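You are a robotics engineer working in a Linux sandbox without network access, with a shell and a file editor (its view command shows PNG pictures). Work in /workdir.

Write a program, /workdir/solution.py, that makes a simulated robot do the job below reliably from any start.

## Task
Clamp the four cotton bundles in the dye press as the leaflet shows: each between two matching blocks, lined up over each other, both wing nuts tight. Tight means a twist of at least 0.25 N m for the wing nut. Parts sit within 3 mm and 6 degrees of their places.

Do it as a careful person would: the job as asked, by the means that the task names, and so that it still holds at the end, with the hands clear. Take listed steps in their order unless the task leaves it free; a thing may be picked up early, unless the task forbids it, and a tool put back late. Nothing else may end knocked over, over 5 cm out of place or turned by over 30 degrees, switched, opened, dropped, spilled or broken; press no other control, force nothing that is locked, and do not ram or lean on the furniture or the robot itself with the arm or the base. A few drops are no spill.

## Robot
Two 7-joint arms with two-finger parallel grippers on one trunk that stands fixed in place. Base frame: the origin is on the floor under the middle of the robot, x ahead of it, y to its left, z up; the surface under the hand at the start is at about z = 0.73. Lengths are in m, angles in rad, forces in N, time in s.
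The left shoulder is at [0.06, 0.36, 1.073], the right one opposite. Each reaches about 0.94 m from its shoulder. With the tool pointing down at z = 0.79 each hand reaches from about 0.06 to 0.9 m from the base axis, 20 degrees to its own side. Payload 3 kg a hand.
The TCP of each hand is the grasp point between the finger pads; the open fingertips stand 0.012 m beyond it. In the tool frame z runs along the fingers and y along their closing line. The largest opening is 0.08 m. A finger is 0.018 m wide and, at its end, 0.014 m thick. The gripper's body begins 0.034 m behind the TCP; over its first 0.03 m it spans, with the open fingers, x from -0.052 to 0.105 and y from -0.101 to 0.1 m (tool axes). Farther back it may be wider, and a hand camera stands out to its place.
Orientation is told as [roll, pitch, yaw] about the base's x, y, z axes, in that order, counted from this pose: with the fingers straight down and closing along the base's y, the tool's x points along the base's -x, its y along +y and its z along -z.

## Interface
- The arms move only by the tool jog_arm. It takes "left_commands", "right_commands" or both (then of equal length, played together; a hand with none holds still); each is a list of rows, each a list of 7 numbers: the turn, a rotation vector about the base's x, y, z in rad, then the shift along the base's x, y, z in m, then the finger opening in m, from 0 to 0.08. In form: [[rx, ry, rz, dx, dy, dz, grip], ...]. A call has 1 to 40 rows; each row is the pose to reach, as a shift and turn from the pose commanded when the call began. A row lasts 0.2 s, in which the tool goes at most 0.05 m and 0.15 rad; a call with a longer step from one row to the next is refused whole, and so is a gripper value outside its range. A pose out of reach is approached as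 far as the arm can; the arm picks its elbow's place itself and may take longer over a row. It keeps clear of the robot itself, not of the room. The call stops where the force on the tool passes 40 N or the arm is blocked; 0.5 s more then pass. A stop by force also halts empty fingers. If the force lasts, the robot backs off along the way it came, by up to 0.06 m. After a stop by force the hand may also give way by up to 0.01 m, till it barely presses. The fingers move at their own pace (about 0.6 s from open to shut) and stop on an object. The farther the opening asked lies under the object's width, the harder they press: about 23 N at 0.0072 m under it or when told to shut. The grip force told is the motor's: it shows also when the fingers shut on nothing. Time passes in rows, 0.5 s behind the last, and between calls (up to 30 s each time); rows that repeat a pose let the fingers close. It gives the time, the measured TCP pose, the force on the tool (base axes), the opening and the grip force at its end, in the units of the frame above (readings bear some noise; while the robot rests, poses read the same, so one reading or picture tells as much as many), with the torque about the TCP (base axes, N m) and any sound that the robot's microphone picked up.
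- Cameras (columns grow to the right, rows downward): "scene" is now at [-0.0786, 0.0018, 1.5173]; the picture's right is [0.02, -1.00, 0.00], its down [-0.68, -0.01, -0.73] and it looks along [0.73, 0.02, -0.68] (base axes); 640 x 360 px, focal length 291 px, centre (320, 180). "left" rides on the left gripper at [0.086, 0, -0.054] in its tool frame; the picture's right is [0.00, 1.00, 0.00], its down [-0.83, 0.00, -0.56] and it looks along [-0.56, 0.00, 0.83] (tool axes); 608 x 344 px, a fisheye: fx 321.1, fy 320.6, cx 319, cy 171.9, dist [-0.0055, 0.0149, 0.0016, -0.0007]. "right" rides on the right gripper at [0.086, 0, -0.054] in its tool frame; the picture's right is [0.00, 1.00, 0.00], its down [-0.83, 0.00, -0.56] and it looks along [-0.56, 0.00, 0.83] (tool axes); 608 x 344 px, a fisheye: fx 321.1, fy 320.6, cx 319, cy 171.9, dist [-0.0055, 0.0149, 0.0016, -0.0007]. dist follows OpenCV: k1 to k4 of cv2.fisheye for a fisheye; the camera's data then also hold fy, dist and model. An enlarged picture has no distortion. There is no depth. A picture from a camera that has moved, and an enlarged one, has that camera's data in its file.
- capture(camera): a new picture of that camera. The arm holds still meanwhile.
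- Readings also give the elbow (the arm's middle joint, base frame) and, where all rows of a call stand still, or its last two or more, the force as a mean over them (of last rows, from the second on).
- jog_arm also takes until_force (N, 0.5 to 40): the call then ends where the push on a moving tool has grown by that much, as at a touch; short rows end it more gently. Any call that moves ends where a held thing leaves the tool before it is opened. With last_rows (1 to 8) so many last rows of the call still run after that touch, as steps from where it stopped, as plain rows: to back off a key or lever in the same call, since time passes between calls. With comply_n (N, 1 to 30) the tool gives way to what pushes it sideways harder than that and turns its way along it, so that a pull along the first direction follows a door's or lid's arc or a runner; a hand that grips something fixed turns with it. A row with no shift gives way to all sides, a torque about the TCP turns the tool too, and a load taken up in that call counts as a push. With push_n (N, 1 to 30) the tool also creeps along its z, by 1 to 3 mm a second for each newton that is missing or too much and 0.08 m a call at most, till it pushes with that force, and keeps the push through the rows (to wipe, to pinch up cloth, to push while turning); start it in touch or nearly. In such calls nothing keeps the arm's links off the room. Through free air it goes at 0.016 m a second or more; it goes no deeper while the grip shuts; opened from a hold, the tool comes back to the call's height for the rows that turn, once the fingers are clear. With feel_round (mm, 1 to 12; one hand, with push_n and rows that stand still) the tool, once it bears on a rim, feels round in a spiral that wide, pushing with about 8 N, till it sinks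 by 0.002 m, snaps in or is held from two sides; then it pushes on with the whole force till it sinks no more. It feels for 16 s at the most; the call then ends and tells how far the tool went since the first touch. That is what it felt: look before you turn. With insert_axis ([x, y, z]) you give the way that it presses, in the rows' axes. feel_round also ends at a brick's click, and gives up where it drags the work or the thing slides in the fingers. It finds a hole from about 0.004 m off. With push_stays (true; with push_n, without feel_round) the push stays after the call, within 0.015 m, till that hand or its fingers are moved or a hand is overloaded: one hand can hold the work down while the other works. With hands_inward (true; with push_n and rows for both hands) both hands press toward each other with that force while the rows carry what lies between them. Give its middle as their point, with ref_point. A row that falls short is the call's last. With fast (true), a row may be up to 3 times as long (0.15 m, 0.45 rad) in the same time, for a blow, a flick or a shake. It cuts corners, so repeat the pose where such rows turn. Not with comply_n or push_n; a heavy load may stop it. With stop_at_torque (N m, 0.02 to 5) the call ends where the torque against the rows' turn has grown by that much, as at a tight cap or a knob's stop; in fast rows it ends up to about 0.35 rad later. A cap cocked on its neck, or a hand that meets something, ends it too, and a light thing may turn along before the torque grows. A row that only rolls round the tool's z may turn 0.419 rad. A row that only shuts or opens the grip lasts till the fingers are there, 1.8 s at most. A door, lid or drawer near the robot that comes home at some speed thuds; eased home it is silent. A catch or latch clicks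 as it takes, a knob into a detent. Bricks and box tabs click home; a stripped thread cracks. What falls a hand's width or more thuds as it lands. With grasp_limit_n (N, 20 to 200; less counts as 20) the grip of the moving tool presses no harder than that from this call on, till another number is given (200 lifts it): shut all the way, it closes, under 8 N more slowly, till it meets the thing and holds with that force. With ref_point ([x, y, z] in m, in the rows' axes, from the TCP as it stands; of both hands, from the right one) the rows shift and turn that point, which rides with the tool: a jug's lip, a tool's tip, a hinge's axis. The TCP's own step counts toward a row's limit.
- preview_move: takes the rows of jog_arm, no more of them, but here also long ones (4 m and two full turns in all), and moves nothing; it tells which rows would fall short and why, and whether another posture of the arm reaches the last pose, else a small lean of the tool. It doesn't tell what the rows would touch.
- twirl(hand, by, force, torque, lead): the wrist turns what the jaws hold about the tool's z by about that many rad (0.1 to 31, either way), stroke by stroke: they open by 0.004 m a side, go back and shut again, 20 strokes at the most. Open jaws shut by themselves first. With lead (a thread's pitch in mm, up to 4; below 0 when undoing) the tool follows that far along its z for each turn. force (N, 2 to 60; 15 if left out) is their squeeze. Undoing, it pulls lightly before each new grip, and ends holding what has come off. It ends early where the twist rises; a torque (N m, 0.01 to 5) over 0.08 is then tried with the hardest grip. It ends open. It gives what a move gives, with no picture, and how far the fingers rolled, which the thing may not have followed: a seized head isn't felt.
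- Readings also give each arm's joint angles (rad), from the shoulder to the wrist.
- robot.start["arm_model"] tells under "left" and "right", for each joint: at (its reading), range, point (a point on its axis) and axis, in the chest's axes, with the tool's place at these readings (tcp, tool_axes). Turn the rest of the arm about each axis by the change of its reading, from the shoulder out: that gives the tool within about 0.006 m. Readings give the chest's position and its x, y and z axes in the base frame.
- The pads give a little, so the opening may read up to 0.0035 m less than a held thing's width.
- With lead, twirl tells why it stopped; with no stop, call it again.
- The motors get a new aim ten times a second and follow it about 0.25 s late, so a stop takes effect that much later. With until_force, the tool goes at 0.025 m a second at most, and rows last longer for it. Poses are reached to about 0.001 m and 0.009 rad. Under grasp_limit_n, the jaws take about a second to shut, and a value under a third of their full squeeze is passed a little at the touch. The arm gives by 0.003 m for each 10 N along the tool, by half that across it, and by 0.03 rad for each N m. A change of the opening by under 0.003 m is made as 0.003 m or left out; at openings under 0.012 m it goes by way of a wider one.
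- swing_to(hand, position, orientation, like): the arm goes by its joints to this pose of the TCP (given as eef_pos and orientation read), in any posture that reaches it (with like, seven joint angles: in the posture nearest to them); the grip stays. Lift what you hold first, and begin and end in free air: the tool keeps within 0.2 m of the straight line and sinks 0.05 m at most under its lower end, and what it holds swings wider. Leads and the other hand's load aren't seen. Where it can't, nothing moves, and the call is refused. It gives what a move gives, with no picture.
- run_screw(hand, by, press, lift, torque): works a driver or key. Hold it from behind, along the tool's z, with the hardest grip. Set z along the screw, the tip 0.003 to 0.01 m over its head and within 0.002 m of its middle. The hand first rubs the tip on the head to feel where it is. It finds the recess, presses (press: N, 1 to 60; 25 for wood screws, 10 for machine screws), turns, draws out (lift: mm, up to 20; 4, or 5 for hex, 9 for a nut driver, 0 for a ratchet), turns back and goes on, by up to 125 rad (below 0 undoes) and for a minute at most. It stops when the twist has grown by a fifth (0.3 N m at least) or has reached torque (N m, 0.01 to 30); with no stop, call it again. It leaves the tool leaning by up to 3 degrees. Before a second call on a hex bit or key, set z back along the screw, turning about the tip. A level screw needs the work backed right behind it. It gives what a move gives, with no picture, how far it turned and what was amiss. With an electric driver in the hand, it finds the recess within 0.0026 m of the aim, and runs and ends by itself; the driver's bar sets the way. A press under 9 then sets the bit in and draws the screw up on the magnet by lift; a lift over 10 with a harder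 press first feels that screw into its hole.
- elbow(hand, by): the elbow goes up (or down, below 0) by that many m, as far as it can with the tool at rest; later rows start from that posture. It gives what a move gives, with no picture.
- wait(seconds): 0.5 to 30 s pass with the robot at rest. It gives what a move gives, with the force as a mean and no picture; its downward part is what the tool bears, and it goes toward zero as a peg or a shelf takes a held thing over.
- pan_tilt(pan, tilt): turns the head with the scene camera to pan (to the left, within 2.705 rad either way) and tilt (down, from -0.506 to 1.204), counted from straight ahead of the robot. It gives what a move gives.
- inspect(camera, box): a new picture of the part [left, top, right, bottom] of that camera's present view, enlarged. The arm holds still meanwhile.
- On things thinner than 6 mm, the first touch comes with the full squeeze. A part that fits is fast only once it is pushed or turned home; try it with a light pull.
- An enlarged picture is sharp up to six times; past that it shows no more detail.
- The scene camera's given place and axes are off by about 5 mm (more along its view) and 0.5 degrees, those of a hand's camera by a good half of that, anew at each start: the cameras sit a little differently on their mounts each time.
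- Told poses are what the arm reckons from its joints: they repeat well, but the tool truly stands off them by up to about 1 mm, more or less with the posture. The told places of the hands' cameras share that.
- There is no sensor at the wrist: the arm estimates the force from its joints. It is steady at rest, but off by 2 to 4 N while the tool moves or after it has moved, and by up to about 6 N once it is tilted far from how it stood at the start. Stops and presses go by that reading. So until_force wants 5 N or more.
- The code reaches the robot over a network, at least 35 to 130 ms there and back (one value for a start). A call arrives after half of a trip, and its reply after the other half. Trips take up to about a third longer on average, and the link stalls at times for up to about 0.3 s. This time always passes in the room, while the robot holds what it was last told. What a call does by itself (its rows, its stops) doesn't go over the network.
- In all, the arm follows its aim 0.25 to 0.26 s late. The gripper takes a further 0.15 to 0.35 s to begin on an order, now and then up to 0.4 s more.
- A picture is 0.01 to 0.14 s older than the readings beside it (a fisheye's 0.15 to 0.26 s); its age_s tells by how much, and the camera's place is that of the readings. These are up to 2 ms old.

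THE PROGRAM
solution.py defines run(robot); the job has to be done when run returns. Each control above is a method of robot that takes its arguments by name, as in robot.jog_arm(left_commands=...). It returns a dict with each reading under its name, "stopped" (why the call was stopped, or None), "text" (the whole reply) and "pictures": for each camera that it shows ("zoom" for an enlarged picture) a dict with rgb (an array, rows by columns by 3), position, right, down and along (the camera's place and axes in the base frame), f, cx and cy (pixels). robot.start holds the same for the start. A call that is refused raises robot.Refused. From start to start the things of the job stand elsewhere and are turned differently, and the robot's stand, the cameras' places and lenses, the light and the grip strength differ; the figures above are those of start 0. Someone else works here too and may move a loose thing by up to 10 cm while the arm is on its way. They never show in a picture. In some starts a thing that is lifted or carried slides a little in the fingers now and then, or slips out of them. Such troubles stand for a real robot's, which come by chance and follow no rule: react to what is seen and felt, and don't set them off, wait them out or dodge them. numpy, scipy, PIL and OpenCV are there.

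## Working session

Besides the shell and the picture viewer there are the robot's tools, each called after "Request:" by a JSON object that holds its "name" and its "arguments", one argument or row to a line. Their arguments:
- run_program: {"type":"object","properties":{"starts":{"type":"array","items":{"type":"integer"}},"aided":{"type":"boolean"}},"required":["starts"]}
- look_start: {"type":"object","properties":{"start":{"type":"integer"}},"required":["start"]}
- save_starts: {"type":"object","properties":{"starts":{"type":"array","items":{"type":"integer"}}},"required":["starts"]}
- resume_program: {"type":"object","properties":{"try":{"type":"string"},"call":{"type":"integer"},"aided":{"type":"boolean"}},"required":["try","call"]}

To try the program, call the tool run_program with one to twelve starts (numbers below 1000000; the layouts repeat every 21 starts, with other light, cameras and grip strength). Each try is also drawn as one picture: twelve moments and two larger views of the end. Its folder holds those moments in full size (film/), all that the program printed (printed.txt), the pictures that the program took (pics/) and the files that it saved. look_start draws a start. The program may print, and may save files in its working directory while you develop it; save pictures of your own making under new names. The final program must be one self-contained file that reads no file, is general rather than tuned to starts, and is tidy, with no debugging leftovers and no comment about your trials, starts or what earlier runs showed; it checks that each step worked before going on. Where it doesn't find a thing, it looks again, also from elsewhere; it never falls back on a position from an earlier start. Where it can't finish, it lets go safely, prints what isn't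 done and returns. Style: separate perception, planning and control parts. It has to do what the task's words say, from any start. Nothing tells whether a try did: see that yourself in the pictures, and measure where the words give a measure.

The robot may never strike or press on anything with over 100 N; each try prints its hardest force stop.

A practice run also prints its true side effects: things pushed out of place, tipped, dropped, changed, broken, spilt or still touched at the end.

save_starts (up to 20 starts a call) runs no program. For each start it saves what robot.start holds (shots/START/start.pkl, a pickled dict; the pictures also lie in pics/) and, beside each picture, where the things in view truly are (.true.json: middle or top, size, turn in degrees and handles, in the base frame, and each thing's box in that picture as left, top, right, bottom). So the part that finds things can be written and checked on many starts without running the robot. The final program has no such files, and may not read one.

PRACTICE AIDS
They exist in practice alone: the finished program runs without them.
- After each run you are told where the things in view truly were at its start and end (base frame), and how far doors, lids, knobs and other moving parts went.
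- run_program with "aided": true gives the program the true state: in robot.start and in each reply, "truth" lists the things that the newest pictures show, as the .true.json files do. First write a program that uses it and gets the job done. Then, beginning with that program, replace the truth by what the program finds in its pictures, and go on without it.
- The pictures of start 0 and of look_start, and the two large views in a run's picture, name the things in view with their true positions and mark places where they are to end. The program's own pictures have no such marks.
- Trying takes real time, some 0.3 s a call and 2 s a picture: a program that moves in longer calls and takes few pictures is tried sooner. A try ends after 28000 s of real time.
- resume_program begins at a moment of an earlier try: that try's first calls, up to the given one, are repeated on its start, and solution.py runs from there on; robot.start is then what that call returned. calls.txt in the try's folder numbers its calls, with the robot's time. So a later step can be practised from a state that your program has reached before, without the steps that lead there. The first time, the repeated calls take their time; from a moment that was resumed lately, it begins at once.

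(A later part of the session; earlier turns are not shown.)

```bash
cd /workdir && sed -n 1,400p src/20_perception.py
```

```text
# ======================================================================================
# Perception
# ======================================================================================

def camera_pose(picture):
    axes = np.stack([picture["right"], picture["down"], picture["along"]], 1)
    return pose(picture["position"], turn=Rotation.from_matrix(axes).as_rotvec())


def sample(image, pixels):
    return cv2.remap(image, pixels.astype(np.float32), None, cv2.INTER_LINEAR,
                     borderMode=cv2.BORDER_REPLICATE)


class View:
    """A picture without distortion, its camera's pose and the bodies that stand before the lens."""

    def __init__(self, picture, frame, hiders=(), tool=None):
        self.repaint(cv2.GaussianBlur(picture["rgb"].astype(np.float32), (0, 0), 0.8))
        self.size = np.array(self.rgb.shape[1::-1])
        self.focal = picture["f"]
        self.centre = np.array([picture["cx"], picture["cy"]]) - 0.5
        self.pose, self.eye = frame, frame[:3, 3]
        self.hiders, self.tool = list(hiders), tool

    def shift(self, change):
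        self.pose = change @ self.pose
        self.eye = self.pose[:3, 3]

    def repaint(self, rgb):
        self.rgb, self._edge_maps, self._blurred = rgb, {}, {1: rgb}

    def project(self, points):
        local = (points - self.eye) @ self.pose[:3, :3]
        return self.centre + self.focal * local[..., :2] / np.maximum(local[..., 2:], 1e-3)

    def shows(self, points):
        pixels = self.project(points)
        return ((pixels > 3) & (pixels < self.size - 4)).all(-1)

    def along_rays(self, points, z):
        """Where the lines of sight through the points meet the level z."""
        rays = points - self.eye
        return self.eye + rays * (z - self.eye[2]) / np.minimum(rays[..., 2:], -1e-3)

    def on_level(self, pixels, z):
        return self.along_rays(apply(self.pose, with_z((pixels - self.centre) / self.focal, 1)), z)

    def pixel_size(self, points):
        return max(np.median((points - self.eye) @ self.pose[:3, 2]), 0.02) / self.focal

    def outline(self, shape, frame, hiders):
        """The edge samples of a body that show here: their indices, pixels and normals."""
        shown = shape.visible(apply(inv(frame), self.eye))
        points = apply(frame, shape.points[shown])
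        clear = self.shows(points)
        for other, place in self.hiders + list(hiders):
            back = inv(place)
            clear[clear] = ~other.hides(apply(back, points[clear]), apply(back, self.eye), 0.001)
        shown, points = shown[clear], points[clear]
        pixels = self.project(points)
        along = unit(self.project(points + 1e-4 * shape.tangents[shown] @ frame[:3, :3].T) - pixels)
        return shown, pixels, along[:, ::-1] * [-1, 1]

    def shows_share(self, shape, frame, hiders, share):
        """Whether enough of a body shows to measure it: that share of what would show with nothing before it."""
        at_most = len(shape.visible(apply(inv(frame), self.eye)))
        return len(self.outline(shape, frame, hiders)[0]) >= max(25, share * at_most)

    def edge_maps(self, shrink):
        """How clearly the shrunk picture has an edge at each pixel, for eight directions."""
        if shrink not in self._edge_maps:
            small = cv2.resize(self.rgb, None, fx=1 / shrink, fy=1 / shrink, interpolation=cv2.INTER_AREA)
            across, down = (cv2.Sobel(small, -1, *order, scale=1 / 8) for order in ((1, 0), (0, 1)))
            light = cv2.blur(small.mean(2), (3, 3)) + 25
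            slopes = np.array([norm(c * across + s * down, axis=2) / light
                               for c, s in heading(np.arange(8) * np.pi / 8).astype(np.float32)])
            slopes = np.maximum(slopes - np.roll(slopes, 4, 0), 0)
            self._edge_maps[shrink] = np.array([cv2.GaussianBlur(s / (s + 0.08), (0, 0), 0.7) for s in slopes])
        return self._edge_maps[shrink]

    def nearest_edges(self, pixels, normals, reach, coarse):
        """For each pixel the way along its normal to the likeliest edge; nan where there is none."""
        if coarse not in self._blurred:
            self._blurred[coarse] = cv2.GaussianBlur(self.rgb, (0, 0), 0.8 * np.sqrt(coarse ** 2 - 1))
        image, normals, reach = self._blurred[coarse], normals * coarse, max(2.5, reach / coarse)
        ways = np.arange(-np.ceil(reach) - 1.5, np.ceil(reach) + 1.6, 0.5)
        lines = pixels[:, None] + ways[:, None] * normals[:, None]
        sideways = (normals[:, ::-1] * [1, -1])[:, None]
        colours = sum(sample(image, lines + k * sideways) for k in (-2, -1, 0, 1, 2)) / 5
        slope = norm(colours[:, 4:] - colours[:, :-4], axis=2) / 2
        before, here, after = slope[:, :-2], slope[:, 1:-1], slope[:, 2:]
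        contrast = here / (colours[:, 3:-3].mean(2) + 25)
        merit = (contrast / (contrast + 0.08) * np.exp(-1.4 * (ways[3:-3] / reach) ** 2)
                 * ((here > before) & (here >= after) & (contrast > 0.025)))
        best = np.arange(len(pixels)), merit.argmax(1)
        fine = 0.25 * (before - after)[best] / np.minimum((before - 2 * here + after)[best], -1e-9)
        return np.where(merit[best] > 0, coarse * (ways[3:-3][best[1]] + fine), np.nan)


@dataclass
class Fit:
    """A body's pose, how many of its edge samples could show and how many lie on edges."""
    pose: np.ndarray
    shown: int
    met: int

    @property
    def support(self):
        return self.met / max(self.shown, 25)

    @property
    def evidence(self):
        return self.met - 0.55 * self.shown


def adjust(scene, spread, reaches, start=0.0):
    """Find the numbers for which the edges of a scene lie best on the edges in its pictures.

    scene(numbers) lists (view, shape, pose, hiders); spread tells how far from 0 each number may
    be expected. Edges are sought within each of the reaches in turn. Gives the numbers and the fits.
    """
    spread = np.maximum(spread, 1e-7)
    numbers = np.zeros(len(spread)) + start
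    for reach in reaches:
        matches = []
        for view, shape, frame, hiders in scene(numbers):
            shown, pixels, normals = view.outline(shape, frame, hiders)
            points, ways, size = shape.points[shown], np.zeros(0), 1.0
            if len(shown):
                size = view.pixel_size(apply(frame, points))
                ways = view.nearest_edges(pixels, normals, reach / size, max(1, int(shape.fuzz / size)))
            found = ~np.isnan(ways)
            targets = pixels[found] + ways[found, None] * normals[found]
            matches.append((points[found], targets, normals[found] / max(0.6, shape.fuzz / size), len(shown)))

        def misses(values):
            return [((view.project(apply(frame, points)) - targets) * normals).sum(1)
                    for (view, _, frame, _), (points, targets, normals, _) in zip(scene(values), matches)]

        miss = np.concatenate(misses(numbers))
        slopes = np.stack([np.concatenate(misses(numbers + 1e-6 * axis)) - miss
                           for axis in np.eye(len(numbers))], 1) / 1e-6
        shares = np.concatenate([np.full(len(m[0]), min(1, 80 / max(m[3], 1))) for m in matches])
        change = np.zeros(len(numbers))
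        for slack in np.geomspace(max(1.0, reach / 0.0004), 1, 6):
            weights = shares / (1 + ((miss + slopes @ change) / slack) ** 2)
            change = -np.linalg.solve(slopes.T @ (weights[:, None] * slopes) + np.diag(spread ** -2.0),
                                      slopes.T @ (weights * miss) + numbers / spread ** 2)
        numbers = numbers + change
    return numbers, [Fit(sight[2], match[3], int((np.abs(miss) < 2).sum()))
                     for sight, match, miss in zip(scene(numbers), matches, misses(numbers))]


def search(view, shape, guesses, span, hiders=(), axes=EYE[:2, :3]):
    """Slide each guessed pose over the span along two axes; gives them best first."""
    size = view.pixel_size(guesses[0][:3, 3])
    shrink = max(1, round(np.clip(0.0015, span / 13, span / 8) / size))
    maps = view.edge_maps(shrink)
    count = min(14, int(np.ceil(span / size / shrink)))
    shifts = grid(*[np.linspace(-span, span, 2 * count + 1)] * 2) @ axes
    ranked = []
    for guess in guesses:
        shown, _, normals = view.outline(shape, guess, hiders)
        if len(shown) < 12:
            continue
        some = slice(None, None, 1 + len(shown) // 220)
        directions = np.round(np.arctan2(normals[some, 1], normals[some, 0]) * 8 / np.pi).astype(int) % 8
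        pixels = view.project(apply(guess, shape.points[shown[some]]) + shifts[:, None])
        cells = np.clip((pixels + 0.5) / shrink, 0, np.array(maps.shape[:0:-1]) - 1).astype(int)
        scores = maps[directions, cells[..., 1], cells[..., 0]].mean(1)
        ranked.append((scores.max(), pose(shifts[scores.argmax()]) @ guess))
    return [frame for _, frame in sorted(ranked, key=lambda entry: -entry[0])]


# How far a pose may be off its guess: along x, y and z, then about them.
RESTING = (0.005, 0.005, 0, 0, 0, 0.2)
STEADY = (0.0005, 0.0005, 0.0003, 0, 0, 0.001)
PUSHED = (0.001, 0.001, 0.0003, 0, 0, 0.01)
LYING = (0.005, 0.005, 0, 0.1, 0.1, 0.2)
ASKEW = (0.005, 0.005, 0.0001, 0.01, 0.01, 0.2)
UNSURE = (0.005, 0.005, 0.003, 0.1, 0.1, 0.2)
ON_THREAD = (0.0002, 0.0002, 0.005, 0.02, 0.02, 0.2)
UNCALIBRATED = (0.01, 0.01, 0.005, 0.01, 0.01, 0.05)


def freedom(frame):
    """The spread of the pose of a part that rests like that."""
    return RESTING if tilt_of(frame) < 0.01 else LYING if is_on_side(frame) else UNSURE


def refine(view, shape, start, reach, spread=RESTING, hiders=()):
    """The fit of a body whose edges are all within reach of where the start pose puts them."""
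    spin = np.r_[0, 0, 0, start[:3, 2]] * shape.is_round

    def scene(change):
        return [(view, shape, moved(start, change - spin * (spin @ change)), hiders)]

    return adjust(scene, spread, (reach, 0.0015, 0.001, 0.0006))[1][0]


def locate(view, shape, guesses, span, spread=RESTING, hiders=(), axes=EYE[:2, :3], tries=2):
    """The best fit of a body near one of the guessed poses."""
    fits = []
    for start in search(view, shape, guesses, span, hiders, axes)[:tries]:
        fits.append(refine(view, shape, start, np.clip(span / 5, 0.0015, max(0.0024, span / 8)), spread, hiders))
        if fits[-1].support < 0.85:
            fits += [refine(view, shape, nearer, 0.001, spread, hiders)
                     for nearer in search(view, shape, [start], span / 4, hiders, axes)]
    return max(fits, key=lambda fit: fit.support, default=Fit(guesses[0], 100, 0))


def tints(rgb):
    """Log ratios of red and blue to green, which shade leaves much as they are, and log green."""
    logs = np.log(rgb + 6)
    return np.stack([logs[..., 0] - logs[..., 1], logs[..., 2] - logs[..., 1], logs[..., 1]], -1)


def find_mat(view):
    """The pose of the green mat, its x pointing away from the robot; None if it isn't in view."""
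    tint = tints(view.rgb)
    tint -= np.median(tint, axis=(0, 1))  # takes out the colour cast
    best, least_error = None, 0.25
    for limit in (0.22, 0.32, 0.12, 0.42):
        green = ((tint[..., 0] < -limit) & (tint[..., 1] < 0.45)).astype(np.uint8)
        green = cv2.morphologyEx(green, cv2.MORPH_OPEN, np.ones((2, 2), np.uint8))
        count, labels, stats, _ = cv2.connectedComponentsWithStats(green, connectivity=4)
        if count < 2:
            continue
        pixels = np.argwhere(labels == 1 + stats[1:, cv2.CC_STAT_AREA].argmax())[:, ::-1]
        middle, sides, angle = cv2.minAreaRect(view.on_level(pixels, MAT_Z)[:, :2].astype(np.float32))
        error = np.abs(np.sort(sides) / MAT_SIZE - 1).max()
        if error < least_error:
            yaw = wrap(np.radians(angle + 90 * (sides[0] > sides[1])), np.pi)
            best, least_error = pose((*middle, MAT_Z), yaw), error
    return best


def greenness(view, mat):
    """A grey picture of how much greener than the table things are: the mat's top has the only long edges in it."""
    around = apply(mat, MAT.points * [1.15, 1.05, 1])
    table = np.median(sample(view.rgb, view.project(around[None])), axis=(0, 1))
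    return np.dstack([3 * np.maximum(0, view.rgb[..., 1] * table[0] / table[1] - view.rgb[..., 0])] * 3)


def resting_poses(kind, spot, bench):
    """The heights and tilts that a part may have about a spot: on the table, on a ledge or across its edge."""
    reach = min(kind.radius, 0.03)
    if past_mat(bench.mat, spot) > reach - 0.012:
        yield pose(UP * TABLE_Z)
    ledges = [(apply(bench.mat, with_z(rectangle(*MAT_SIZE), 0))[:, :2], TABLE_Z, MAT_THICKNESS)]
    if bench.press is not None:
        ledges += [(part.footprint, MAT_Z, part.kind.height)
                   for part in [bench.base, *bench.loose] if part.kind is not NUT]
    for outline, floor, height in ledges:
        overs = ((spot[:2] - outline) * outward(outline)).sum(1)
        hinge = np.cross(UP, with_z(outward(outline)[overs.argmax()], 0))
        if overs.max() < 0.008:
            yield pose(UP * (floor + height))
        for past in (0.15 * reach, 0.6 * reach) if -0.014 < overs.max() < reach + 0.006 else ():
            tilt = np.arcsin(min(0.8, height / (reach + past)))
            yield pose(UP * (floor + reach * np.sin(tilt)), turn=tilt * hinge)


def attitudes(kind, axis=0.0):
    """The ways in which a part may lie on a level, each at all its yaws; a long part lies along the axis."""
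    if kind.radius > 0.1:
        return [swivelled(EYE, axis + np.add.outer((0, np.pi)[:3 - kind.folds], np.arange(-2, 3) * 0.02).ravel())]
    ways = [swivelled(EYE, [0] if kind.shape.is_round else np.arange(0, 2 * np.pi / kind.folds - 0.01, np.pi / 18))]
    if kind.lying is not None:
        ways += [[pose(yaw=yaw) @ kind.lying @ pose(yaw=roll) for yaw in np.arange(30) * np.pi / 15]
                 for roll in (NUT_ROLLS if kind is NUT else [0])]
    if kind is NUT:
        ways.append([pose(yaw=yaw) @ ON_WINGS for yaw in np.arange(30) * np.pi / 15])
    return ways


def propped(kind):
    """The poses of a part that leans on something in any way, with its lowest point at the origin's level."""
    turns = np.arange(12) * np.pi / 6
    for tilt, yaw, spin in grid(turns[1:7], turns, turns[:max(1, 12 // kind.folds)]):
        part = Part(kind, pose(yaw=yaw) @ pose(turn=(tilt, 0, 0)) @ pose(yaw=spin))
        yield pose(-with_z(part.middle[:2], part.bottom)) @ part.pose


@dataclass
class Blob:
    middle: np.ndarray
    radius: float  # of the largest disc that it holds
    length: float  # of its core
    axis: float
    is_behind: bool  # the mat


class Clutter:
    """A map, on and around the mat, of what a view shows to be neither mat nor table."""

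    CELL = 0.001
    LOW, HIGH = -WORK_SIZE / 2, WORK_SIZE / 2 + [0.08, 0]

    def __init__(self, view, mat):
        self.view, self.mat = view, mat
        axes = [np.arange(low, high, self.CELL) for low, high in zip(self.LOW, self.HIGH)]
        local = grid(*axes).reshape(len(axes[0]), -1, 2)
        points = apply(mat, with_z(local, 0))
        tint = tints(sample(view.rgb, view.project(points)))
        outside, shown = box_gap(local, MAT_SIZE / 2), view.shows(points)
        on_mat, on_table = shown & (outside < -0.003), shown & (outside > 0.012)
        green = np.median(tint[on_mat], axis=0)
        self.mask = (on_mat & ((tint[..., 0] > green[0] + 0.27) | (tint[..., 2] < green[2] - 1))).astype(np.uint8)
        if on_table.any():
            change = tint - np.median(tint[on_table], axis=0)
            self.mask |= on_table & ((norm(change[..., :2], axis=-1) > 0.12) | (change[..., 2] < -0.9))
        self.mask |= ~(on_mat | on_table) & cv2.morphologyEx(self.mask, cv2.MORPH_CLOSE, np.ones((19, 19), np.uint8))
        self.mask = cv2.morphologyEx(self.mask, cv2.MORPH_CLOSE, np.ones((3, 3), np.uint8))
        _, labels, stats, _ = cv2.connectedComponentsWithStats(1 - self.mask, connectivity=4)
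        self.mask[(stats[:, cv2.CC_STAT_AREA] * self.CELL ** 2 < 0.002)[labels]] = 1
        self.whole = self.mask.copy()
        self.judged = on_mat
        for body in view.hiders:
            self.erase(body, 0.012)

    def cells(self, points):
        local = apply(inv(self.mat), self.view.along_rays(points, MAT_Z))[..., :2]
        return np.clip((local - self.LOW) / self.CELL, -9999, 9999)[..., ::-1].round().astype(np.int32)

    def silhouette(self, body):
        shape, frame = body
        image = np.zeros_like(self.mask)
        for corners in shape.corners:
            cv2.fillConvexPoly(image, cv2.convexHull(self.cells(apply(frame, corners))), 1)
        return image

    def bears_out(self, part):
        """Whether the map is filled where the part would show against the mat; against the table it may not be."""
        inside = (self.silhouette(part.body) > 0) & self.judged
        return not inside.any() or self.whole[inside].mean() > (0.15 if part.kind in (WASHER, NUT) else 0.7)

    def erase(self, body, margin=0.004):
        size = 2 * round(margin / self.CELL) + 1
        self.mask[cv2.dilate(self.silhouette(body), np.ones((size, size), np.uint8)) > 0] = 0

    def blobs(self):
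        """What is left on the map, thickest first; the caller erases what it makes out."""
        for _ in range(60):
            depth = cv2.distanceTransform(np.pad(self.mask, 1), cv2.DIST_L2, 5)[1:-1, 1:-1]
            peak = np.unravel_index(depth.argmax(), depth.shape)
            radius = float(depth[peak])
            if radius * self.CELL < 0.0025:
                return
            labels = cv2.connectedComponents((depth > 0.72 * radius).astype(np.uint8))[1]
            core = labels == labels[peak]
            points = apply(self.mat, with_z(np.argwhere(core) * self.CELL + self.LOW, 0))
            middle = points.mean(0)
            axis = np.linalg.svd((points - middle).T @ (points - middle))[0][:, 0]
            is_behind = apply(inv(self.mat), middle)[0] > MAT_SIZE[0] / 2 + 0.012
            yield Blob(middle, radius * self.CELL, np.ptp(points @ axis), np.arctan2(axis[1], axis[0]), is_behind)
            if self.mask[peak]:
                self.mask[cv2.distanceTransform((~core).astype(np.uint8), cv2.DIST_L2, 5) < radius] = 0


def likely_kinds(blob):
    """Behind the mat only planks are sought: the leaflet there is full of small pictures of parts."""
    if blob.length > 0.13:
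        return (BASE,) if blob.radius > 0.042 else PLANKS if blob.radius > 0.022 else ()
    if blob.is_behind:
        return ()
    sizes = (((BUNDLE,), 0.023, 0.05), (BLOCKS, 0.014, 0.034), ((WASHER,), 0.003, 0.02), ((NUT,), 0, 0.016))
    return [kind for kinds, least, most in sizes if least < blob.radius < most for kind in kinds]


def is_found(kind, fit):
    return fit.support > (0.6 if kind is BUNDLE else 0.68)


def is_evident(kind, fit):
    """Whether a fit is good enough for a part that could have been anywhere."""
    least = {BASE: 0.65, BUNDLE: 0.68, NUT: 0.72, WASHER: 0.8}.get(kind, 0.75)
    return fit.support > least and fit.shown > (70 if kind is NUT else 35)


def fit_blob(view, blob, kind, bench):
    """The best evident fit of that kind of part to a blob, or None; odd ways of lying have to fit better."""
    def discounted(fit, oddness):
        fit = replace(fit, met=fit.met - oddness * fit.shown)
        return [fit] if is_evident(kind, fit) else []

    fits, hiders = [], bench.bodies()[:1]
    spot = at_height(pose(view.along_rays(blob.middle, MAT_Z + kind.height / 2)), MAT_Z)
    for rest in resting_poses(kind, spot[:3, 3], bench):
        rest[:2, 3] = view.along_rays(blob.middle, rest[2, 3] + kind.height / 2)[:2]
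        for turns in attitudes(kind, blob.axis):
            fit = locate(view, kind.shape, [rest @ turn for turn in turns], 0.014, freedom(rest @ turns[0]), hiders)
            fits += discounted(fit, 0.08 * (tilt_of(rest) > 0 or rest[2, 3] > MAT_Z + 0.001))
        if any(fit.support > 0.9 for fit in fits):
            break
    if kind.lying is not None and all(fit.support < 0.82 for fit in fits):
        rough = search(view, kind.shape, [spot @ frame for frame in propped(kind)], 0.024)[:10]
        guesses = [moved(frame, (0, 0, 0, *turn)) for frame in rough for turn in grid(*[(-0.18, 0, 0.18)] * 3)]
        for start in search(view, kind.shape, guesses, 0.005)[:6]:
```

```bash
cd /workdir && sed -n 401,700p src/20_perception.py
```

```text
            fits += discounted(refine(view, kind.shape, start, 0.0015, UNSURE, hiders), 0.12)
    return max(fits, key=lambda fit: fit.evidence, default=None)


def find_stray(view, kind, bench):
    """A part of that kind that has fallen on the press, or None."""
    fits, bare = [], [step for step in bench.stack if step in bench.tops or step.kind in PLANKS]
    for ledge in [bench.base, *map(bench.placed, bare)]:
        far = ledge.kind.outline.max(0) // 0.03
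        spots = with_z(0.03 * grid(*[np.arange(-count, count + 1) for count in far]), ledge.kind.height)
        for turns in attitudes(kind)[:2]:
            guesses = [ledge.pose @ pose(spot) @ turn for spot in spots for turn in turns]
            fits.append(locate(view, kind.shape, guesses, 0.018, ASKEW, [bench.press_body], tries=4))
    best = max(fits, key=lambda fit: fit.evidence)
    log("stray", best, best.pose)
    is_open = view.shows_share(kind.shape, best.pose, [bench.press_body], 0.65)
    return Part(kind, best.pose) if is_open and best.support > 0.8 else None


def find_again(view, part, hiders=(), span=0.012, spreads=None, yaws=(0,)):
    """The pose of a part that should be about where it was."""
    guesses = swivelled(part.pose, yaws)
    if part.kind is NUT:
        guesses = [unrolled(guess) @ pose(yaw=roll) for guess in guesses for roll in NUT_ROLLS]
    for spread, share in product(spreads or (freedom(part.pose), UNSURE), (1, 1 / 3)):  # a narrower search is finer
        fit = locate(view, part.kind.shape, guesses, share * span, spread, hiders, tries=3)
        log("seen", fit, part.pose)
        if is_found(part.kind, fit):
            return fit.pose
    raise Trouble(f"the {part.kind.name} isn't where it was expected")


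def follow_load(view, load):
    """Bring a load's pose up to date; gives whether it has shifted in the fingers."""
    shape, before = load.kind.shape, view.tool @ load.seeming
    fit = locate(view, shape, [before], 0.006, UNSURE, axes=view.tool[:3, 1:3].T)
    log("held", fit, before)
    if not is_found(load.kind, fit):
        raise Trouble(f"the {load.kind.name} has slipped in the fingers")
    shown, pixels, normals = view.outline(shape, before, ())
    points = apply(fit.pose, shape.points[shown])
    if np.std(((view.project(points) - pixels) * normals).sum(1)) * view.pixel_size(points) < 0.00045:
        return False
    load.pose, load.seeming = inv(view.tool) @ fit.pose @ inv(load.seeming) @ load.pose, inv(view.tool) @ fit.pose
    log("SLID")
    return True


def follow_press(view, bench, landmark=(BASE.shape, EYE), hiders=()):
    """The pose of the press, which shouldn't have moved much, from a body that is given in its frame."""
    shape, place = landmark
    stacked = [bench.placed(step).body for step in bench.stack if step.kind.shape is not shape]
    hiders = [*hiders, *stacked, *bench.stray_bodies]
    fit = refine(view, shape, bench.press @ place, 0.002, STEADY, hiders)
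    if fit.support < 0.75:
        pushed = locate(view, shape, [bench.press @ place], 0.004, PUSHED, hiders)
        fit = pushed if pushed.support > fit.support + 0.08 else fit
    log("press", fit, bench.press @ place)
    if fit.support < 0.45:  # the two edges of a side that is seen edge-on show as one
        raise Trouble("the press isn't where it was")
    return fit.pose @ inv(place)


def find_press(view, bench):
    """The pose of the press with all that is in it, where it may have been moved."""
    shape, before = bench.press_body
    for tiles, turns in ((0, 3), (2, 12), (2, 38)):
        shifts = with_z(0.05 * grid(*[np.arange(-tiles, tiles + 1)] * 2), 0)
        frames = swivelled(at_height(before, MAT_Z), np.arange(-turns, turns + 1) * 0.04)
        guesses = [pose(shift) @ frame for frame in frames for shift in shifts]
        fit = locate(view, shape, guesses, 0.025, hiders=bench.stray_bodies, tries=3)
        log("whole press", fit, before)
        if fit.support > 0.6:
            return fit.pose
    raise Trouble("the press can't be made out")


def find_nut(view, seat, hiders=()):
    """The pose of the nut on the rod over that seat; None if there is none."""
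    guesses = swivelled(raised(seat, 0.005), np.arange(24) * np.pi / 24)
    fit = locate(view, NUT.shape, guesses, 0.008, ON_THREAD, hiders, np.array([UP, 0.2 * view.pose[:3, 0]]), tries=4)
    log("nut", fit, seat)
    return fit.pose if is_found(NUT, fit) else None


def fit_top(view, part, hiders):
    """The fit of a part in the press where it was put, or else the best one round about."""
    shape = part.kind.shape
    guesses = swivelled(part.pose, [0] if shape.is_round else np.arange(-5, 6) * 0.1)
    fit = refine(view, shape, part.pose, 0.002, ASKEW, hiders)
    for span in (0.012, 0.03):
        if fit.support < 0.8:
            farther = locate(view, shape, guesses, span, ASKEW, hiders)
            fit = farther if farther.support > fit.support + 0.1 else fit
    return fit


def check_tops(view, bench, slack, others=()):
    """Take the uppermost parts off the stack that the view shows to be gone or out of place."""
    for step in bench.tops:
        part, (rest, press) = bench.placed(step), bench.without(step).press_body
        hiders = [(rest, raised(press, -0.002)), *bench.stray_bodies, *others]  # lowered, not to hide the part's foot
        if step.kind is NUT or not view.shows_share(*part.body, hiders, 0.4):
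            continue
        fit = fit_top(view, part, hiders)
        miss = inv(part.pose) @ fit.pose
        limit = slack + (0.005 if step.kind in ON_RODS else 0.0022)  # the rods leave no room for a small miss
        log("top", fit, part.pose)
        if fit.support < 0.5 or norm(miss[:3, 3]) > limit or norm(turn_of(miss)) > 0.07 + 20 * slack:
            bench.stack.remove(step)
            if is_found(step.kind, fit):
                bench.loose.append(Part(step.kind, levelled(fit.pose) if tilt_of(fit.pose) < 0.04 else fit.pose))


def shows_all_bundles(view, bench):
    """Whether the closed press shows cloth, which is less yellow than the board, at the side of each bundle."""
    def coolness(step):
        part = bench.placed(step)
        side = np.sign(apply(inv(part.pose), view.eye)[1]) * step.kind.outline[:, 1].max()
        points = grid(np.linspace(-0.02, 0.02, 9), [side], np.linspace(0.3, 0.7, 3) * step.kind.height)
        return np.median(tints(sample(view.rgb, view.project(apply(part.pose, points))[None])) @ (-1, 1, 0))

    wood = next(coolness(step) for step in STEPS if step.kind is BOARD)
    log("cloth", np.array([100 * (coolness(step) - wood) for step in STEPS if step.kind is BUNDLE]))
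    return all(coolness(step) > wood + 0.1 for step in STEPS if step.kind is BUNDLE)


class Sight(NamedTuple):
    """A body as a camera shows it that isn't calibrated yet."""
    camera: str
    view: View
    shape: Shape
    fit: Fit

    @property
    def place(self):
        """Its pose if it stands on the mat's level."""
        return pose(self.view.along_rays(self.fit.pose[:3, 3], MAT_Z), yaw_of(self.fit.pose))

    def turned(self, yaw):
        return self._replace(fit=refine(self.view, self.shape, self.fit.pose @ pose(yaw=yaw), 0.0015, UNCALIBRATED))


def at_depths(view, frames, depths):
    return [pose(depth * unit(frame[:3, 3] - view.eye)) @ frame for frame in frames for depth in depths]


def sight_of(camera, view, shape, guess):
    """Find a body that may seem a few percent nearer or farther than it is."""
    rough = locate(view, shape, swivelled(guess, np.arange(-2, 3) * 0.01), 0.04, UNCALIBRATED)
    depths = np.arange(-4, 5) * 0.01 * norm(guess[:3, 3] - view.eye)
    guesses = at_depths(view, [levelled(rough.pose)], depths)
    return Sight(camera, view, shape, locate(view, shape, guesses, 0.015, UNCALIBRATED, tries=3))


class Eyes:
    """The three cameras, with what has been learnt about how they sit on their mounts."""

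    def __init__(self, link):
        self.link = link
        self.lenses = dict(link.robot.start["pictures"])
        self.mounts = {hand: inv(link.tool(hand)) @ camera_pose(self.lenses[hand]) for hand in HANDS}
        self.corrections = {camera: EYE for camera in self.lenses}
        self.are_calibrated = False

    def box_around(self, camera, points):
        """The part of a camera's picture that holds the points."""
        lens = self.lenses[camera]
        frame = self.link.tool(camera) @ self.mounts[camera] if camera in HANDS else camera_pose(lens)
        local = apply(inv(frame @ self.corrections[camera]), points)
        off_axis = np.arctan2(norm(local[:, :2], axis=1), local[:, 2])
        spread = off_axis if "dist" in lens else np.tan(np.minimum(off_axis, 1.4))
        pixels = lens["f"] * spread[:, None] * unit(local[:, :2]) + [lens["cx"], lens["cy"]]
        size = np.array(lens["rgb"].shape[1::-1])
        half = np.maximum(np.ptp(pixels, axis=0), size / 7) / 2
        middle = np.clip((pixels.min(0) + pixels.max(0)) / 2, 20 - half, size - 20 + half)
        return [int(v) for v in np.r_[np.maximum(middle - half, 0), np.minimum(middle + half + 1, size)]]

    def view(self, camera, picture):
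        if camera not in HANDS:
            return View(picture, camera_pose(picture) @ self.corrections[camera])
        frame = pose(self.link.offsets[camera]) @ camera_pose(picture)
        tool = frame @ inv(self.mounts[camera])
        return View(picture, frame @ self.corrections[camera], [(hand_shape(self.link.width(camera)), tool)], tool)

    def look(self, camera, points):
        """An enlarged view of the points."""
        self.link.come_to_rest()
        reply = self.link.call("inspect", camera=camera, box=self.box_around(camera, np.array(points)))
        return self.view(camera, reply["pictures"]["zoom"])

    def look_at(self, camera, *bodies, margin=0.01):
        corners = np.concatenate([apply(frame, np.concatenate(shape.corners)) for shape, frame in bodies])
        return self.look(camera, (corners[:, None] + with_z(rectangle(2, 2) * margin, 0)).reshape(-1, 3))

    def look_at_load(self, arm, *bodies):
        return self.look_at(arm.hand, (arm.load.kind.shape, arm.aim @ arm.load.pose), *bodies)

    def sight_press(self, camera, guess):
        return sight_of(camera, self.look_at(camera, (BASE.shape, guess), margin=0.02), BASE.shape, guess)

    def sight_pads(self, hand):
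        pads = pad_shape(self.link.width(hand))
        view = self.look(hand, apply(self.link.tool(hand), pads.points * 1.15))
        view.hiders = []
        guesses = at_depths(view, [view.tool], np.arange(-9, 10) * 0.0015)
        return Sight(hand, view, pads, locate(view, pads, guesses, 0.008, (0.004,) * 6, axes=view.pose[:3, :2].T))

    def sight_mat(self):
        """The head turns to other sides if the mat isn't in view."""
        for head in (None, (0, 0.75), (0.5, 0.75), (-0.5, 0.75), (0, 1.1), (0, 0.4)):
            if head:
                self.link.call("pan_tilt", pan=head[0], tilt=head[1])
            self.lenses["scene"] = self.link.call("capture", camera="scene")["pictures"]["scene"]
            rough = find_mat(self.view("scene", self.lenses["scene"]))
            if rough is None:
                continue
            view = self.look_at("scene", (MAT, rough), margin=0.03)
            view.repaint(greenness(view, rough))
            sight = sight_of("scene", view, MAT, rough)
            if sight.fit.support > 0.6:
                return sight
        raise Trouble("the mat with the parts isn't in view")

    def survey(self, camera, bench):
        """Forget the loose parts that a camera shows to be gone, and add the missing ones that it shows."""
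        corners = with_z(grid(*np.c_[Clutter.LOW - [0.02, 0], Clutter.HIGH]), 0)
        clutter = Clutter(self.look(camera, apply(bench.mat, corners)), bench.mat)
        bench.loose = list(filter(clutter.bears_out, bench.loose))
        for body in bench.bodies():
            clutter.erase(body)
        views, wanted = [], bench.missing
        for blob in clutter.blobs():
            kinds = [kind for kind in likely_kinds(blob) if kind in wanted & bench.missing]
            if not kinds:
                continue
            half = (0.15, 0.07) if blob.length > 0.13 else (0.05, 0.05)
            around = apply(pose(blob.middle, blob.axis), with_z(2 * rectangle(*half), 0))
            view = next((view for view in views if view.shows(around).all()), None) or self.look(camera, around)
            views.append(view)
            fits = {kind: fit_blob(view, blob, kind, bench) for kind in kinds}
            found = [Part(kind, fit.pose) for kind, fit in fits.items() if fit]
            part = max(filter(clutter.bears_out, found), default=None,
                       key=lambda part: fits[part.kind].evidence * part.kind.shape.step)
            if part:
                log(camera + " " + part.kind.name, fits[part.kind], EYE)
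                clutter.erase(part.body)
                bench.add(part)

    def calibrate(self, sights):
        """Learn how the cameras sit and how far the arms are off; gives the poses of the mat and the press."""
        places = {sight.shape: sight.place for sight in sights if sight.shape in (MAT, BASE.shape)}
        spreads = {"scene": (0.005, 0.005, 0.015) + (0.009,) * 3, **dict.fromkeys(places, (0.02, 0.02, 0, 0, 0, 0.1))}
        for hand in HANDS:
            spreads[hand], spreads[hand + " arm"] = (0.003, 0.003) + (0.005,) * 4, (0.0008,) * 3 + (0,) * 3
        spreads.update({sight.view: (0.0003,) * 3 + (0.001,) * 3 for sight in sights if sight.shape in places})
        spread = np.concatenate(list(spreads.values()))

        def scene(numbers):
            changes, listed = dict(zip(spreads, numbers.reshape(-1, 6))), []
            for camera, view, shape, _ in sights:
                true = view.tool
                if shape in places:
                    true = moved(places[shape], changes[shape] + changes[view] - changes.get(camera + " arm", 0))
                listed.append((view, shape, view.pose @ inv(view.pose @ moved(EYE, changes[camera])) @ true, ()))
            return listed

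        def mismatch(numbers):
            pixels = [view.project(apply(seeming, shape.points[::9]))
                      - view.project(apply(sight.fit.pose, shape.points[::9]))
                      for (view, shape, seeming, _), sight in zip(scene(numbers * spread), sights)]
            return np.r_[np.concatenate(pixels).ravel() / 2, numbers]

        start = least_squares(mismatch, np.zeros(len(spread)), max_nfev=8).x * spread
        numbers, fits = adjust(scene, spread, (0.001, 0.0008, 0.0006), start)
        log("calibration", np.array([fit.support * 100 for fit in fits]))
        if min(fit.support for fit in fits) < 0.55:
            raise Trouble("the cameras don't agree on where the press is")
        changes = dict(zip(spreads, numbers.reshape(-1, 6)))
        for camera in self.corrections:
            self.corrections[camera] = self.corrections[camera] @ moved(EYE, changes[camera])
        for hand in HANDS:
            self.link.offsets[hand] += changes[hand + " arm"][:3]
        self.are_calibrated = True
        return [moved(places[shape], changes[shape]) for shape in (MAT, BASE.shape)]
```

```bash
cd /workdir && sed -n 1,380p src/30_planning.py
```

```text
# ======================================================================================
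# Planning
# ======================================================================================

UPPER_ARM, FOREARM, WRIST_OFFSET, TOOL_LENGTH = 0.3266, 0.3928, 0.088, 0.207
EASY_STRETCH, FULL_STRETCH = 0.695, 0.711
WRIST_MIDDLE, WRIST_RANGE = 0.785, 3.0  # the last 0.14 rad of that range come from the elbow
OVER_RODS = MAT_Z + ROD_TOP + 0.04
HOVER = 0.04
CLEARANCE = 0.003
SPARE_OPENING, ROD_OPENING = 0.01, 0.04
HOOK_DEPTH = 0.004
OPEN_MAT = 0.09  # this far from the press the hand has room at any turn
TRAILS = (0.35, 0.2, 0.7)  # how far behind the hook a dragged plank pivots: likely, at least, at most
WALK_COST = 3  # moving the press is as much work as moving this many parts
PARKED_JOINTS = (-0.53, -0.33, 0.0, 2.68, 0.0, 0.78, -0.83)


def shoulder(hand):
    return np.array([0.06, 0.36 * SIDE[hand], 1.073])


def bearing(hand, point):
    x, y = point[:2] - shoulder(hand)[:2]
    return np.arctan2(y, x)


def tool_pose(position, yaw, lean=(0, 0, 0)):
    """The tool pointing down at that yaw, then leant by a level rotation vector."""
    return pose(position, turn=lean) @ pose(yaw=yaw) @ DOWN


def middle_yaw(hand, point):
    """The tool's yaw at that point when the wrist is in the middle of its range."""
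    return bearing(hand, point) - SIDE[hand] * WRIST_MIDDLE


def yaw_and_lean(hand, tool):
    """The reverse of tool_pose, with the yaw counted so that it lies in the wrist's range."""
    middle = middle_yaw(hand, tool[:3, 3])
    yaw = middle + wrap(yaw_of(tool @ DOWN) - middle)
    return yaw, turn_of(tool @ DOWN @ pose(yaw=-yaw))


def arm_joints(hand, tool):
    """With the elbow up: where the elbow and the wrist are, and the direction from the wrist to the tool's axis."""
    axis, root = tool[:3, 2], shoulder(hand)
    flange, elbow = tool[:3, 3] - TOOL_LENGTH * axis, root
    for _ in range(3):
        ahead = unit(flange - elbow - axis * (axis @ (flange - elbow)))
        wrist = flange - WRIST_OFFSET * ahead
        stretch, line = norm(wrist - root), unit(wrist - root)
        along = min(UPPER_ARM, (stretch ** 2 + UPPER_ARM ** 2 - FOREARM ** 2) / (2 * stretch))
        elbow = root + along * line + np.sqrt(max(0, UPPER_ARM ** 2 - along ** 2)) * unit(UP - line * line[2])
    return elbow, wrist, ahead


def posture(hand, tool):
    """The wrist's distance from the shoulder, its roll off the middle and its bend."""
    elbow, wrist, ahead = arm_joints(hand, tool)
    roll = wrap(np.arctan2(-ahead @ tool[:3, 1], -ahead @ tool[:3, 0]) + SIDE[hand] * WRIST_MIDDLE)
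    return norm(wrist - shoulder(hand)), roll, np.arctan2((wrist - elbow) @ ahead, (wrist - elbow) @ tool[:3, 2])


def strain(hand, tool):
    """How near a pose is to the arm's limits: 0 where it is easy, infinite where it is out of reach."""
    stretch, roll, bend = posture(hand, tool)
    if not (0.25 < stretch < FULL_STRETCH and abs(roll) < WRIST_RANGE and bend > 0.1):
        return np.inf
    return 40 * max(0, stretch - EASY_STRETCH) + max(0, abs(roll) - 2.7)


def reaches(hand, point):
    return posture(hand, tool_pose(point, 0))[0] < (EASY_STRETCH + FULL_STRETCH) / 2


def outstretched(hand, point, yaw):
    """Tool poses at the point, first upright, then with the fingers pointing more and more along that yaw."""
    return [tool_pose(point, yaw - SIDE[hand] * turn) @ pose(turn=(0, lean, 0)) for turn, lean in
            [(0, 0), (np.pi / 2, 0), (-np.pi / 2, 0)] + [(np.pi, lean) for lean in np.arange(0, 0.95, 0.1)]]


def parking(hand):
    return tool_pose((0.40, 0.56 * SIDE[hand], 0.98), -0.3 * SIDE[hand])


def lookout(hand, point, turn, height=0.32, slant=0.45):
    """A tool pose in reach whose camera sees the point from that high, turned that far off the arm's line."""
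    tool = tool_pose((0, 0, 0), bearing(hand, point) - SIDE[hand] * turn)
    tool[:3, 3] = point - apply(tool, CAMERA_AT + height * np.array([-np.tan(slant), 0, 1]))
    while posture(hand, tool)[0] > EASY_STRETCH:
        tool[:2, 3] -= 0.01 * heading(bearing(hand, tool[:3, 3]))
    return tool


def nearer_hand(point):
    return min(HANDS, key=lambda hand: norm(point - shoulder(hand)))


def hand_gap(tool, opening, surroundings):
    """How far the hand is from its surroundings; the fingertips may come nearer end on."""
    limits = np.array(finger_boxes(opening) + list(HAND_BOXES))
    limits[:, 2] = np.minimum(limits[:, 2], FINGER_TIP - CLEARANCE - 0.001)
    middles, halves = limits.mean(2), np.ptp(limits, axis=2) / 2
    corners = apply(tool, middles[:, None] + halves[:, None] * grid(*[(-1, 1)] * 3)).reshape(-1, 3)
    x, y, z = points = apply(inv(tool), surroundings.points).T
    points = points[:, (np.abs(x) < 0.15) & (np.abs(y) < 0.15) & (z < 0.03)]
    gaps = np.maximum.reduce([np.abs(points[axis] - middles[:, axis, None]) - halves[:, axis, None]
                              for axis in range(3)])
    return min(surroundings.gap(corners), gaps.min(initial=1))


def clears_forearm(hand, tool, surroundings, place=EYE):
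    """Whether the forearm, which bulges to the left at the wrist, is clear; it only comes low when the tool leans."""
    lean = tilt_of(tool @ DOWN)
    if lean < 0.1:
        return True
    elbow, wrist, ahead = arm_joints(hand, tool)
    axes = [unit(elbow - wrist), np.cross(ahead, tool[:3, 2])]
    middles = wrist + grid(np.arange(0, 0.25, 0.03), (0, 0.03, 0.06, 0.09)) @ axes
    return surroundings.gap(apply(inv(place), middles)) > 0.05 + 0.025 * lean


def between(hand, poses, step, turn_step):
    """Tool poses in short steps from the first of the poses through the others."""
    path = []
    for start, end in zip(poses, poses[1:]):
        (yaw0, lean0), (yaw1, lean1) = yaw_and_lean(hand, start), yaw_and_lean(hand, end)
        shift = end[:3, 3] - start[:3, 3]
        turn = abs(yaw1 - yaw0) + 1.8 * norm(lean1 - lean0)
        count = int(np.ceil(max(norm(shift) / step, turn / turn_step, 1)))
        path += [tool_pose(start[:3, 3] + s * shift, yaw0 + s * (yaw1 - yaw0), lean0 + s * (lean1 - lean0))
                 for s in np.arange(1, count + 1) / count]
    return path


def route(hand, start, end, opening, load, surroundings):
    """Waypoints from start to end, as low as they can be with the hand and its load well clear."""
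    def is_clear(tool):
        room = min(0.015, 0.002 + 0.3 * min(norm((tool - other)[:2, 3]) for other in (start, end)))
        return hand_gap(tool, opening, surroundings) > room and clears_forearm(hand, tool, surroundings) and (
            load is None or load.kind.shape.gap(apply(inv(tool @ load.pose), surroundings.points)) > room)

    lowest = max(start[2, 3], end[2, 3])
    for z in np.r_[np.arange(lowest, OVER_RODS + 0.03, 0.02), max(lowest, OVER_RODS + 0.05)]:
        level = [at_height(start, z), at_height(end, z)]
        if all(map(is_clear, between(hand, level, 0.015, 0.1))):
            break
    return level + [end]


def clearing_height(part, press):
    """How far a part is lifted before it is carried; one that sits on the rods has to leave them."""
    rods = apply(inv(part.pose) @ press, [[x, 0, part.pose[2, 3] - MAT_Z] for x in (-ROD_X, ROD_X)])
    if part.kind in ON_RODS and part.kind.shape.gap(rods) < 0.003:
        return max(0.02, MAT_Z + ROD_TOP + 0.018 - part.pose[2, 3])
    return HOVER


def viewing_height(kind):
    """How far over its grip the hand's camera sees the whole of a part."""
    return max(HOVER, 0.7 * kind.radius)


def entry_height(step):
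    """How far over its place a part meets the rods' tips or the rim of its pocket."""
    return ROD_TOP - step.pose[2, 3] if step.kind in ON_RODS else POCKET_DEPTH


def landmark_of(step):
    """The body, in the frame of the press, that a small part has to fit on or into; None if it only lies."""
    if step.kind in (WASHER, NUT):
        return ROD_TIP, pose((step.pose[0, 3], 0, 0))
    holders = [Part(BASE, EYE)] + [other for other in STEPS if other.kind is BOARD]
    return next((holder.body for holder in holders if holder.pose[2, 3] < step.pose[2, 3]
                 < holder.pose[2, 3] + holder.kind.height), None)


# ---- Gripping and moving parts

@dataclass
class Hold:
    """A way for a hand to hold a part that lies at a pose."""
    hand: str
    grip: Grip
    pose: np.ndarray
    cost: float

    @property
    def tool(self):
        return self.pose @ self.grip.tool

    @property
    def opening(self):
        return self.grip.width + SPARE_OPENING


def holds(part, surroundings, hands, grips):
    """The holds on a part that are in reach and leave the open hand clear; deep, firm ones cost least."""
    found = []
    for frame, grip in product([unrolled(part.pose) @ turn for turn in part.kind.turns()], grips):
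        tool = frame @ grip.tool
        if tilt_of(tool @ DOWN) > 1.1:
            continue
        able = [Hold(hand, grip, frame, strain(hand, tool) + 20 * grip.tool[2, 3] + (not grip.is_firm))
                for hand in hands]
        able = [hold for hold in able if hold.cost < np.inf and clears_forearm(hold.hand, tool, surroundings)]
        gap = hand_gap(tool, able[0].opening, surroundings) if able else 0
        if gap >= CLEARANCE:
            found += [replace(hold, cost=hold.cost + 300 * max(0, 0.004 - gap)) for hold in able]
    return found


def firm_grips(part):
    return [grip for grip in part.kind.grips if grip.is_firm and tilt_of(part.pose) < 0.01]


def useful_grips(part):
    """The grips with which a part can be fitted into the press, stood upright or laid flat."""
    if is_on_side(part.pose):
        return [grip for grip in part.kind.grips if (part.kind.tipping @ grip.tool)[2, 0] > 0.7]
    return firm_grips(part) or part.kind.grips


@dataclass
class Transfer:
    part: Part
    take: Hold
    put: Hold
    step: Part = None  # the leaflet's step that it does, if any

    @property
    def cost(self):
        turn = yaw_and_lean(self.take.hand, self.take.tool)[0] - yaw_and_lean(self.put.hand, self.put.tool)[0]
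        return self.take.cost + self.put.cost + 0.2 * abs(turn) + norm((self.take.pose - self.put.pose)[:3, 3])


def best_transfer(parts, goals, bench, firm=True):
    """The cheapest way to bring one of the parts to one of the goal poses in one go, or None."""
    transfers = []
    for part in parts:
        surroundings = bench.without(part).surroundings()
        takes = holds(part, surroundings, HANDS, firm_grips(part) if firm else part.kind.grips)
        hands, grips = {take.hand for take in takes}, {take.grip for take in takes}
        puts = [hold for goal in goals for hold in holds(Part(part.kind, goal), surroundings, hands, grips)]
        transfers += [Transfer(part, take, put) for take, put in product(takes, puts)
                      if take.hand == put.hand and take.grip is put.grip
                      and not (bench.shuns(take.tool) or bench.shuns(put.tool))]
    return min(transfers, key=lambda transfer: transfer.cost, default=None)


def goal_poses(step, press):
    """The poses that a step allows; a nut can be set on at any turn."""
    return swivelled(press @ step.pose, np.arange(6 if step.kind is NUT else 1) * np.pi / 6)


def free_spots(part, bench, taken):
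    """Spots clear of the outlines taken; first those that are near, roomy and away from the table's edge."""
    radius = min(part.kind.radius, 0.05)
    local = grid(*[np.linspace(-far, far, round(far / 0.004)) for far in WORK_SIZE / 2 - radius - 0.004])
    past = box_gap(local, MAT_SIZE / 2)
    local = np.c_[local, -MAT_THICKNESS * (past > 0)][np.abs(past - 0.005) > radius + 0.008]
    spots = apply(bench.mat, local)
    room = np.min([outline_gaps(spots, outline) for outline in taken], 0) - radius
    costs = (norm(spots - part.middle, axis=1) + 40 * np.maximum(0, 0.03 - room)
             + 10 * np.maximum(0, 0.06 - local[:, 0] - MAT_SIZE[0] / 2) + 8 * np.maximum(0, spots[:, 0] - 0.75))
    spots = spots[[index for index in np.argsort(costs) if room[index] > 0.01]]
    while len(spots):
        yield spots[0]
        spots = spots[norm(spots - spots[0], axis=1) > 0.025]
    for step in bench.stack:
        if step.kind is BAR and not is_on_side(part.pose):
            yield apply(bench.press @ step.pose, UP * BAR.height)


def best_move(part, bench, suits, attitude, release, keep_clear=()):
    """A transfer to a free spot where the part, let go in one attitude and resting in another, suits; or None."""
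    kind, others = part.kind, [bench.base, *bench.without(part).loose]
    taken = [other.footprint for other in others] + list(keep_clear)
    hands = {hold.hand for hold in holds(part, bench.without(part).surroundings(), HANDS, kind.grips)}
    yaws = np.arange(0, 2 * np.pi / (1 if is_on_side(part.pose) else kind.folds) - 0.01, np.pi / 6)

    def is_free(rest):
        past = past_mat(bench.mat, with_z(rest.footprint, 0))
        return rest.pose[2, 3] > MAT_Z + BASE_TOP or not (
            past.min() < 0 < past.max() or in_the_way(taken, [rest], 0.009)
            or in_the_way([rest.footprint], others, 0.009))

    for spot in free_spots(part, bench, taken):
        if any(reaches(hand, spot + UP * FINGER_TIP) for hand in hands):
            rests = [Part(kind, pose(spot, yaw) @ attitude) for yaw in yaws]
            goals = [rest.pose @ inv(attitude) @ release for rest in rests if is_free(rest) and suits(rest)]
            transfer = goals and best_transfer([part], goals, bench, firm=False)
            if transfer:
                return transfer
    return None


def settled(frame, mat):
    """Where a part comes to rest that is let go at that pose."""
    if is_on_side(frame) or tilt_of(frame) < 0.01:
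        return frame
    return at_height(levelled(frame), MAT_Z if past_mat(mat, frame[:3, 3]) < 0 else TABLE_Z)


def best_relay(part, goals, bench):
    """A move after which the part stands upright and can be brought to one of the goals in one go."""
    release = part.kind.tipping if is_on_side(part.pose) else EYE
    return best_move(part, bench, lambda rest: best_transfer([rest], goals, bench.without(part)), EYE, release)


def best_righting(part, bench):
    """A move after which a part that lies on its side stands upright."""
    return is_on_side(part.pose) and best_move(
        part, bench, lambda rest: stays_handy(rest, bench.without(part)), EYE, part.kind.tipping)


def stays_handy(part, bench):
    """Whether a part can still be gripped when its turn comes and the press is that much fuller."""
    turn = max(index for index, step in enumerate(STEPS) if step.kind is part.kind)
    others = [other for other in bench.without(part).loose if other.kind in [step.kind for step in STEPS[turn:]]]
    return bool(holds(part, replace(bench, stack=STEPS[:turn], loose=others).surroundings(), HANDS, useful_grips(part)))


def best_stowing(part, bench, keep_clear=(), press=None):
    """A move out of the way, to where the part stays handy with the press at that pose."""
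    later = replace(bench.without(part), press=bench.press if press is None else press)
    attitude = part.kind.lying if is_on_side(part.pose) else EYE
    return best_move(part, bench, lambda rest: stays_handy(rest, later), attitude, attitude, keep_clear)


def in_the_way(outlines, parts, margin):
    middles = np.array([part.middle for part in parts]).reshape(-1, 3)
    gaps = np.transpose([outline_gaps(middles, outline) for outline in outlines])
    return [part for part, row in zip(parts, gaps) if any(
        gap < 1.2 * part.kind.radius + margin and part.gap(outline) < margin for outline, gap in zip(outlines, row))]


# ---- Dragging and sweeping what can't be gripped where it lies

@dataclass
class Drag:
    """A corner of the shut fingers hooks into a plank's hole and pulls it along; the path is the tool's."""
    part: Part
    hand: str
    path: list
    swept: list
    blockers: list


def hook_pose(hand, hole, side):
    """The tool pose with that corner of the shut fingers at the hole, leaning no more than it has to."""
    corner = np.array([-FINGER_WIDTH / 2, side * 0.0125, FINGER_TIP])
    upright = tool_pose(hole, bearing(hand, hole) + np.pi)
    tools = [upright @ pose(turn=(0, lean, 0)) @ pose(yaw=side * 0.28 / lean) @ pose(-corner)
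             for lean in np.linspace(0.45, 0.78, 12)]
    return min(tools, key=lambda tool: strain(hand, tool) + 1.5 * tilt_of(tool @ DOWN))


def trailing(frame, end, way, trail):
    """The poses of a plank whose hole is pulled along the way, while it swings about a point that far behind."""
    hole, pivot = apply(frame, [(end * ROD_X, 0, 0), (end * (ROD_X - trail), 0, 0)])
    for spot in np.linspace(hole, hole + way, 2 + int(norm(way) / 0.02)):
        ahead = unit(spot - pivot)
        pivot = spot - trail * ahead
        yield pose(spot - ROD_X * ahead, np.arctan2(end * ahead[1], end * ahead[0]))


def is_passable(hand, path, surroundings):
    """Whether the shut hand can go along the path."""
    return all(strain(hand, tool) < np.inf and hand_gap(tool, 0, surroundings) > CLEARANCE
               and clears_forearm(hand, tool, surroundings) for tool in path)


def drag_of(part, end, way, bench):
    """The drag by the hole at that end; None if it is out of reach or something fixed is in the way."""
    fixed, hole = replace(bench, loose=[]).surroundings(), apply(part.pose, (end * ROD_X, 0, part.kind.height))
    swept = [Part(part.kind, frame).footprint for trail in TRAILS for frame in trailing(part.pose, end, way, trail)]
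    if in_the_way(swept[1:], [bench.base], 0.003):
        return None
```

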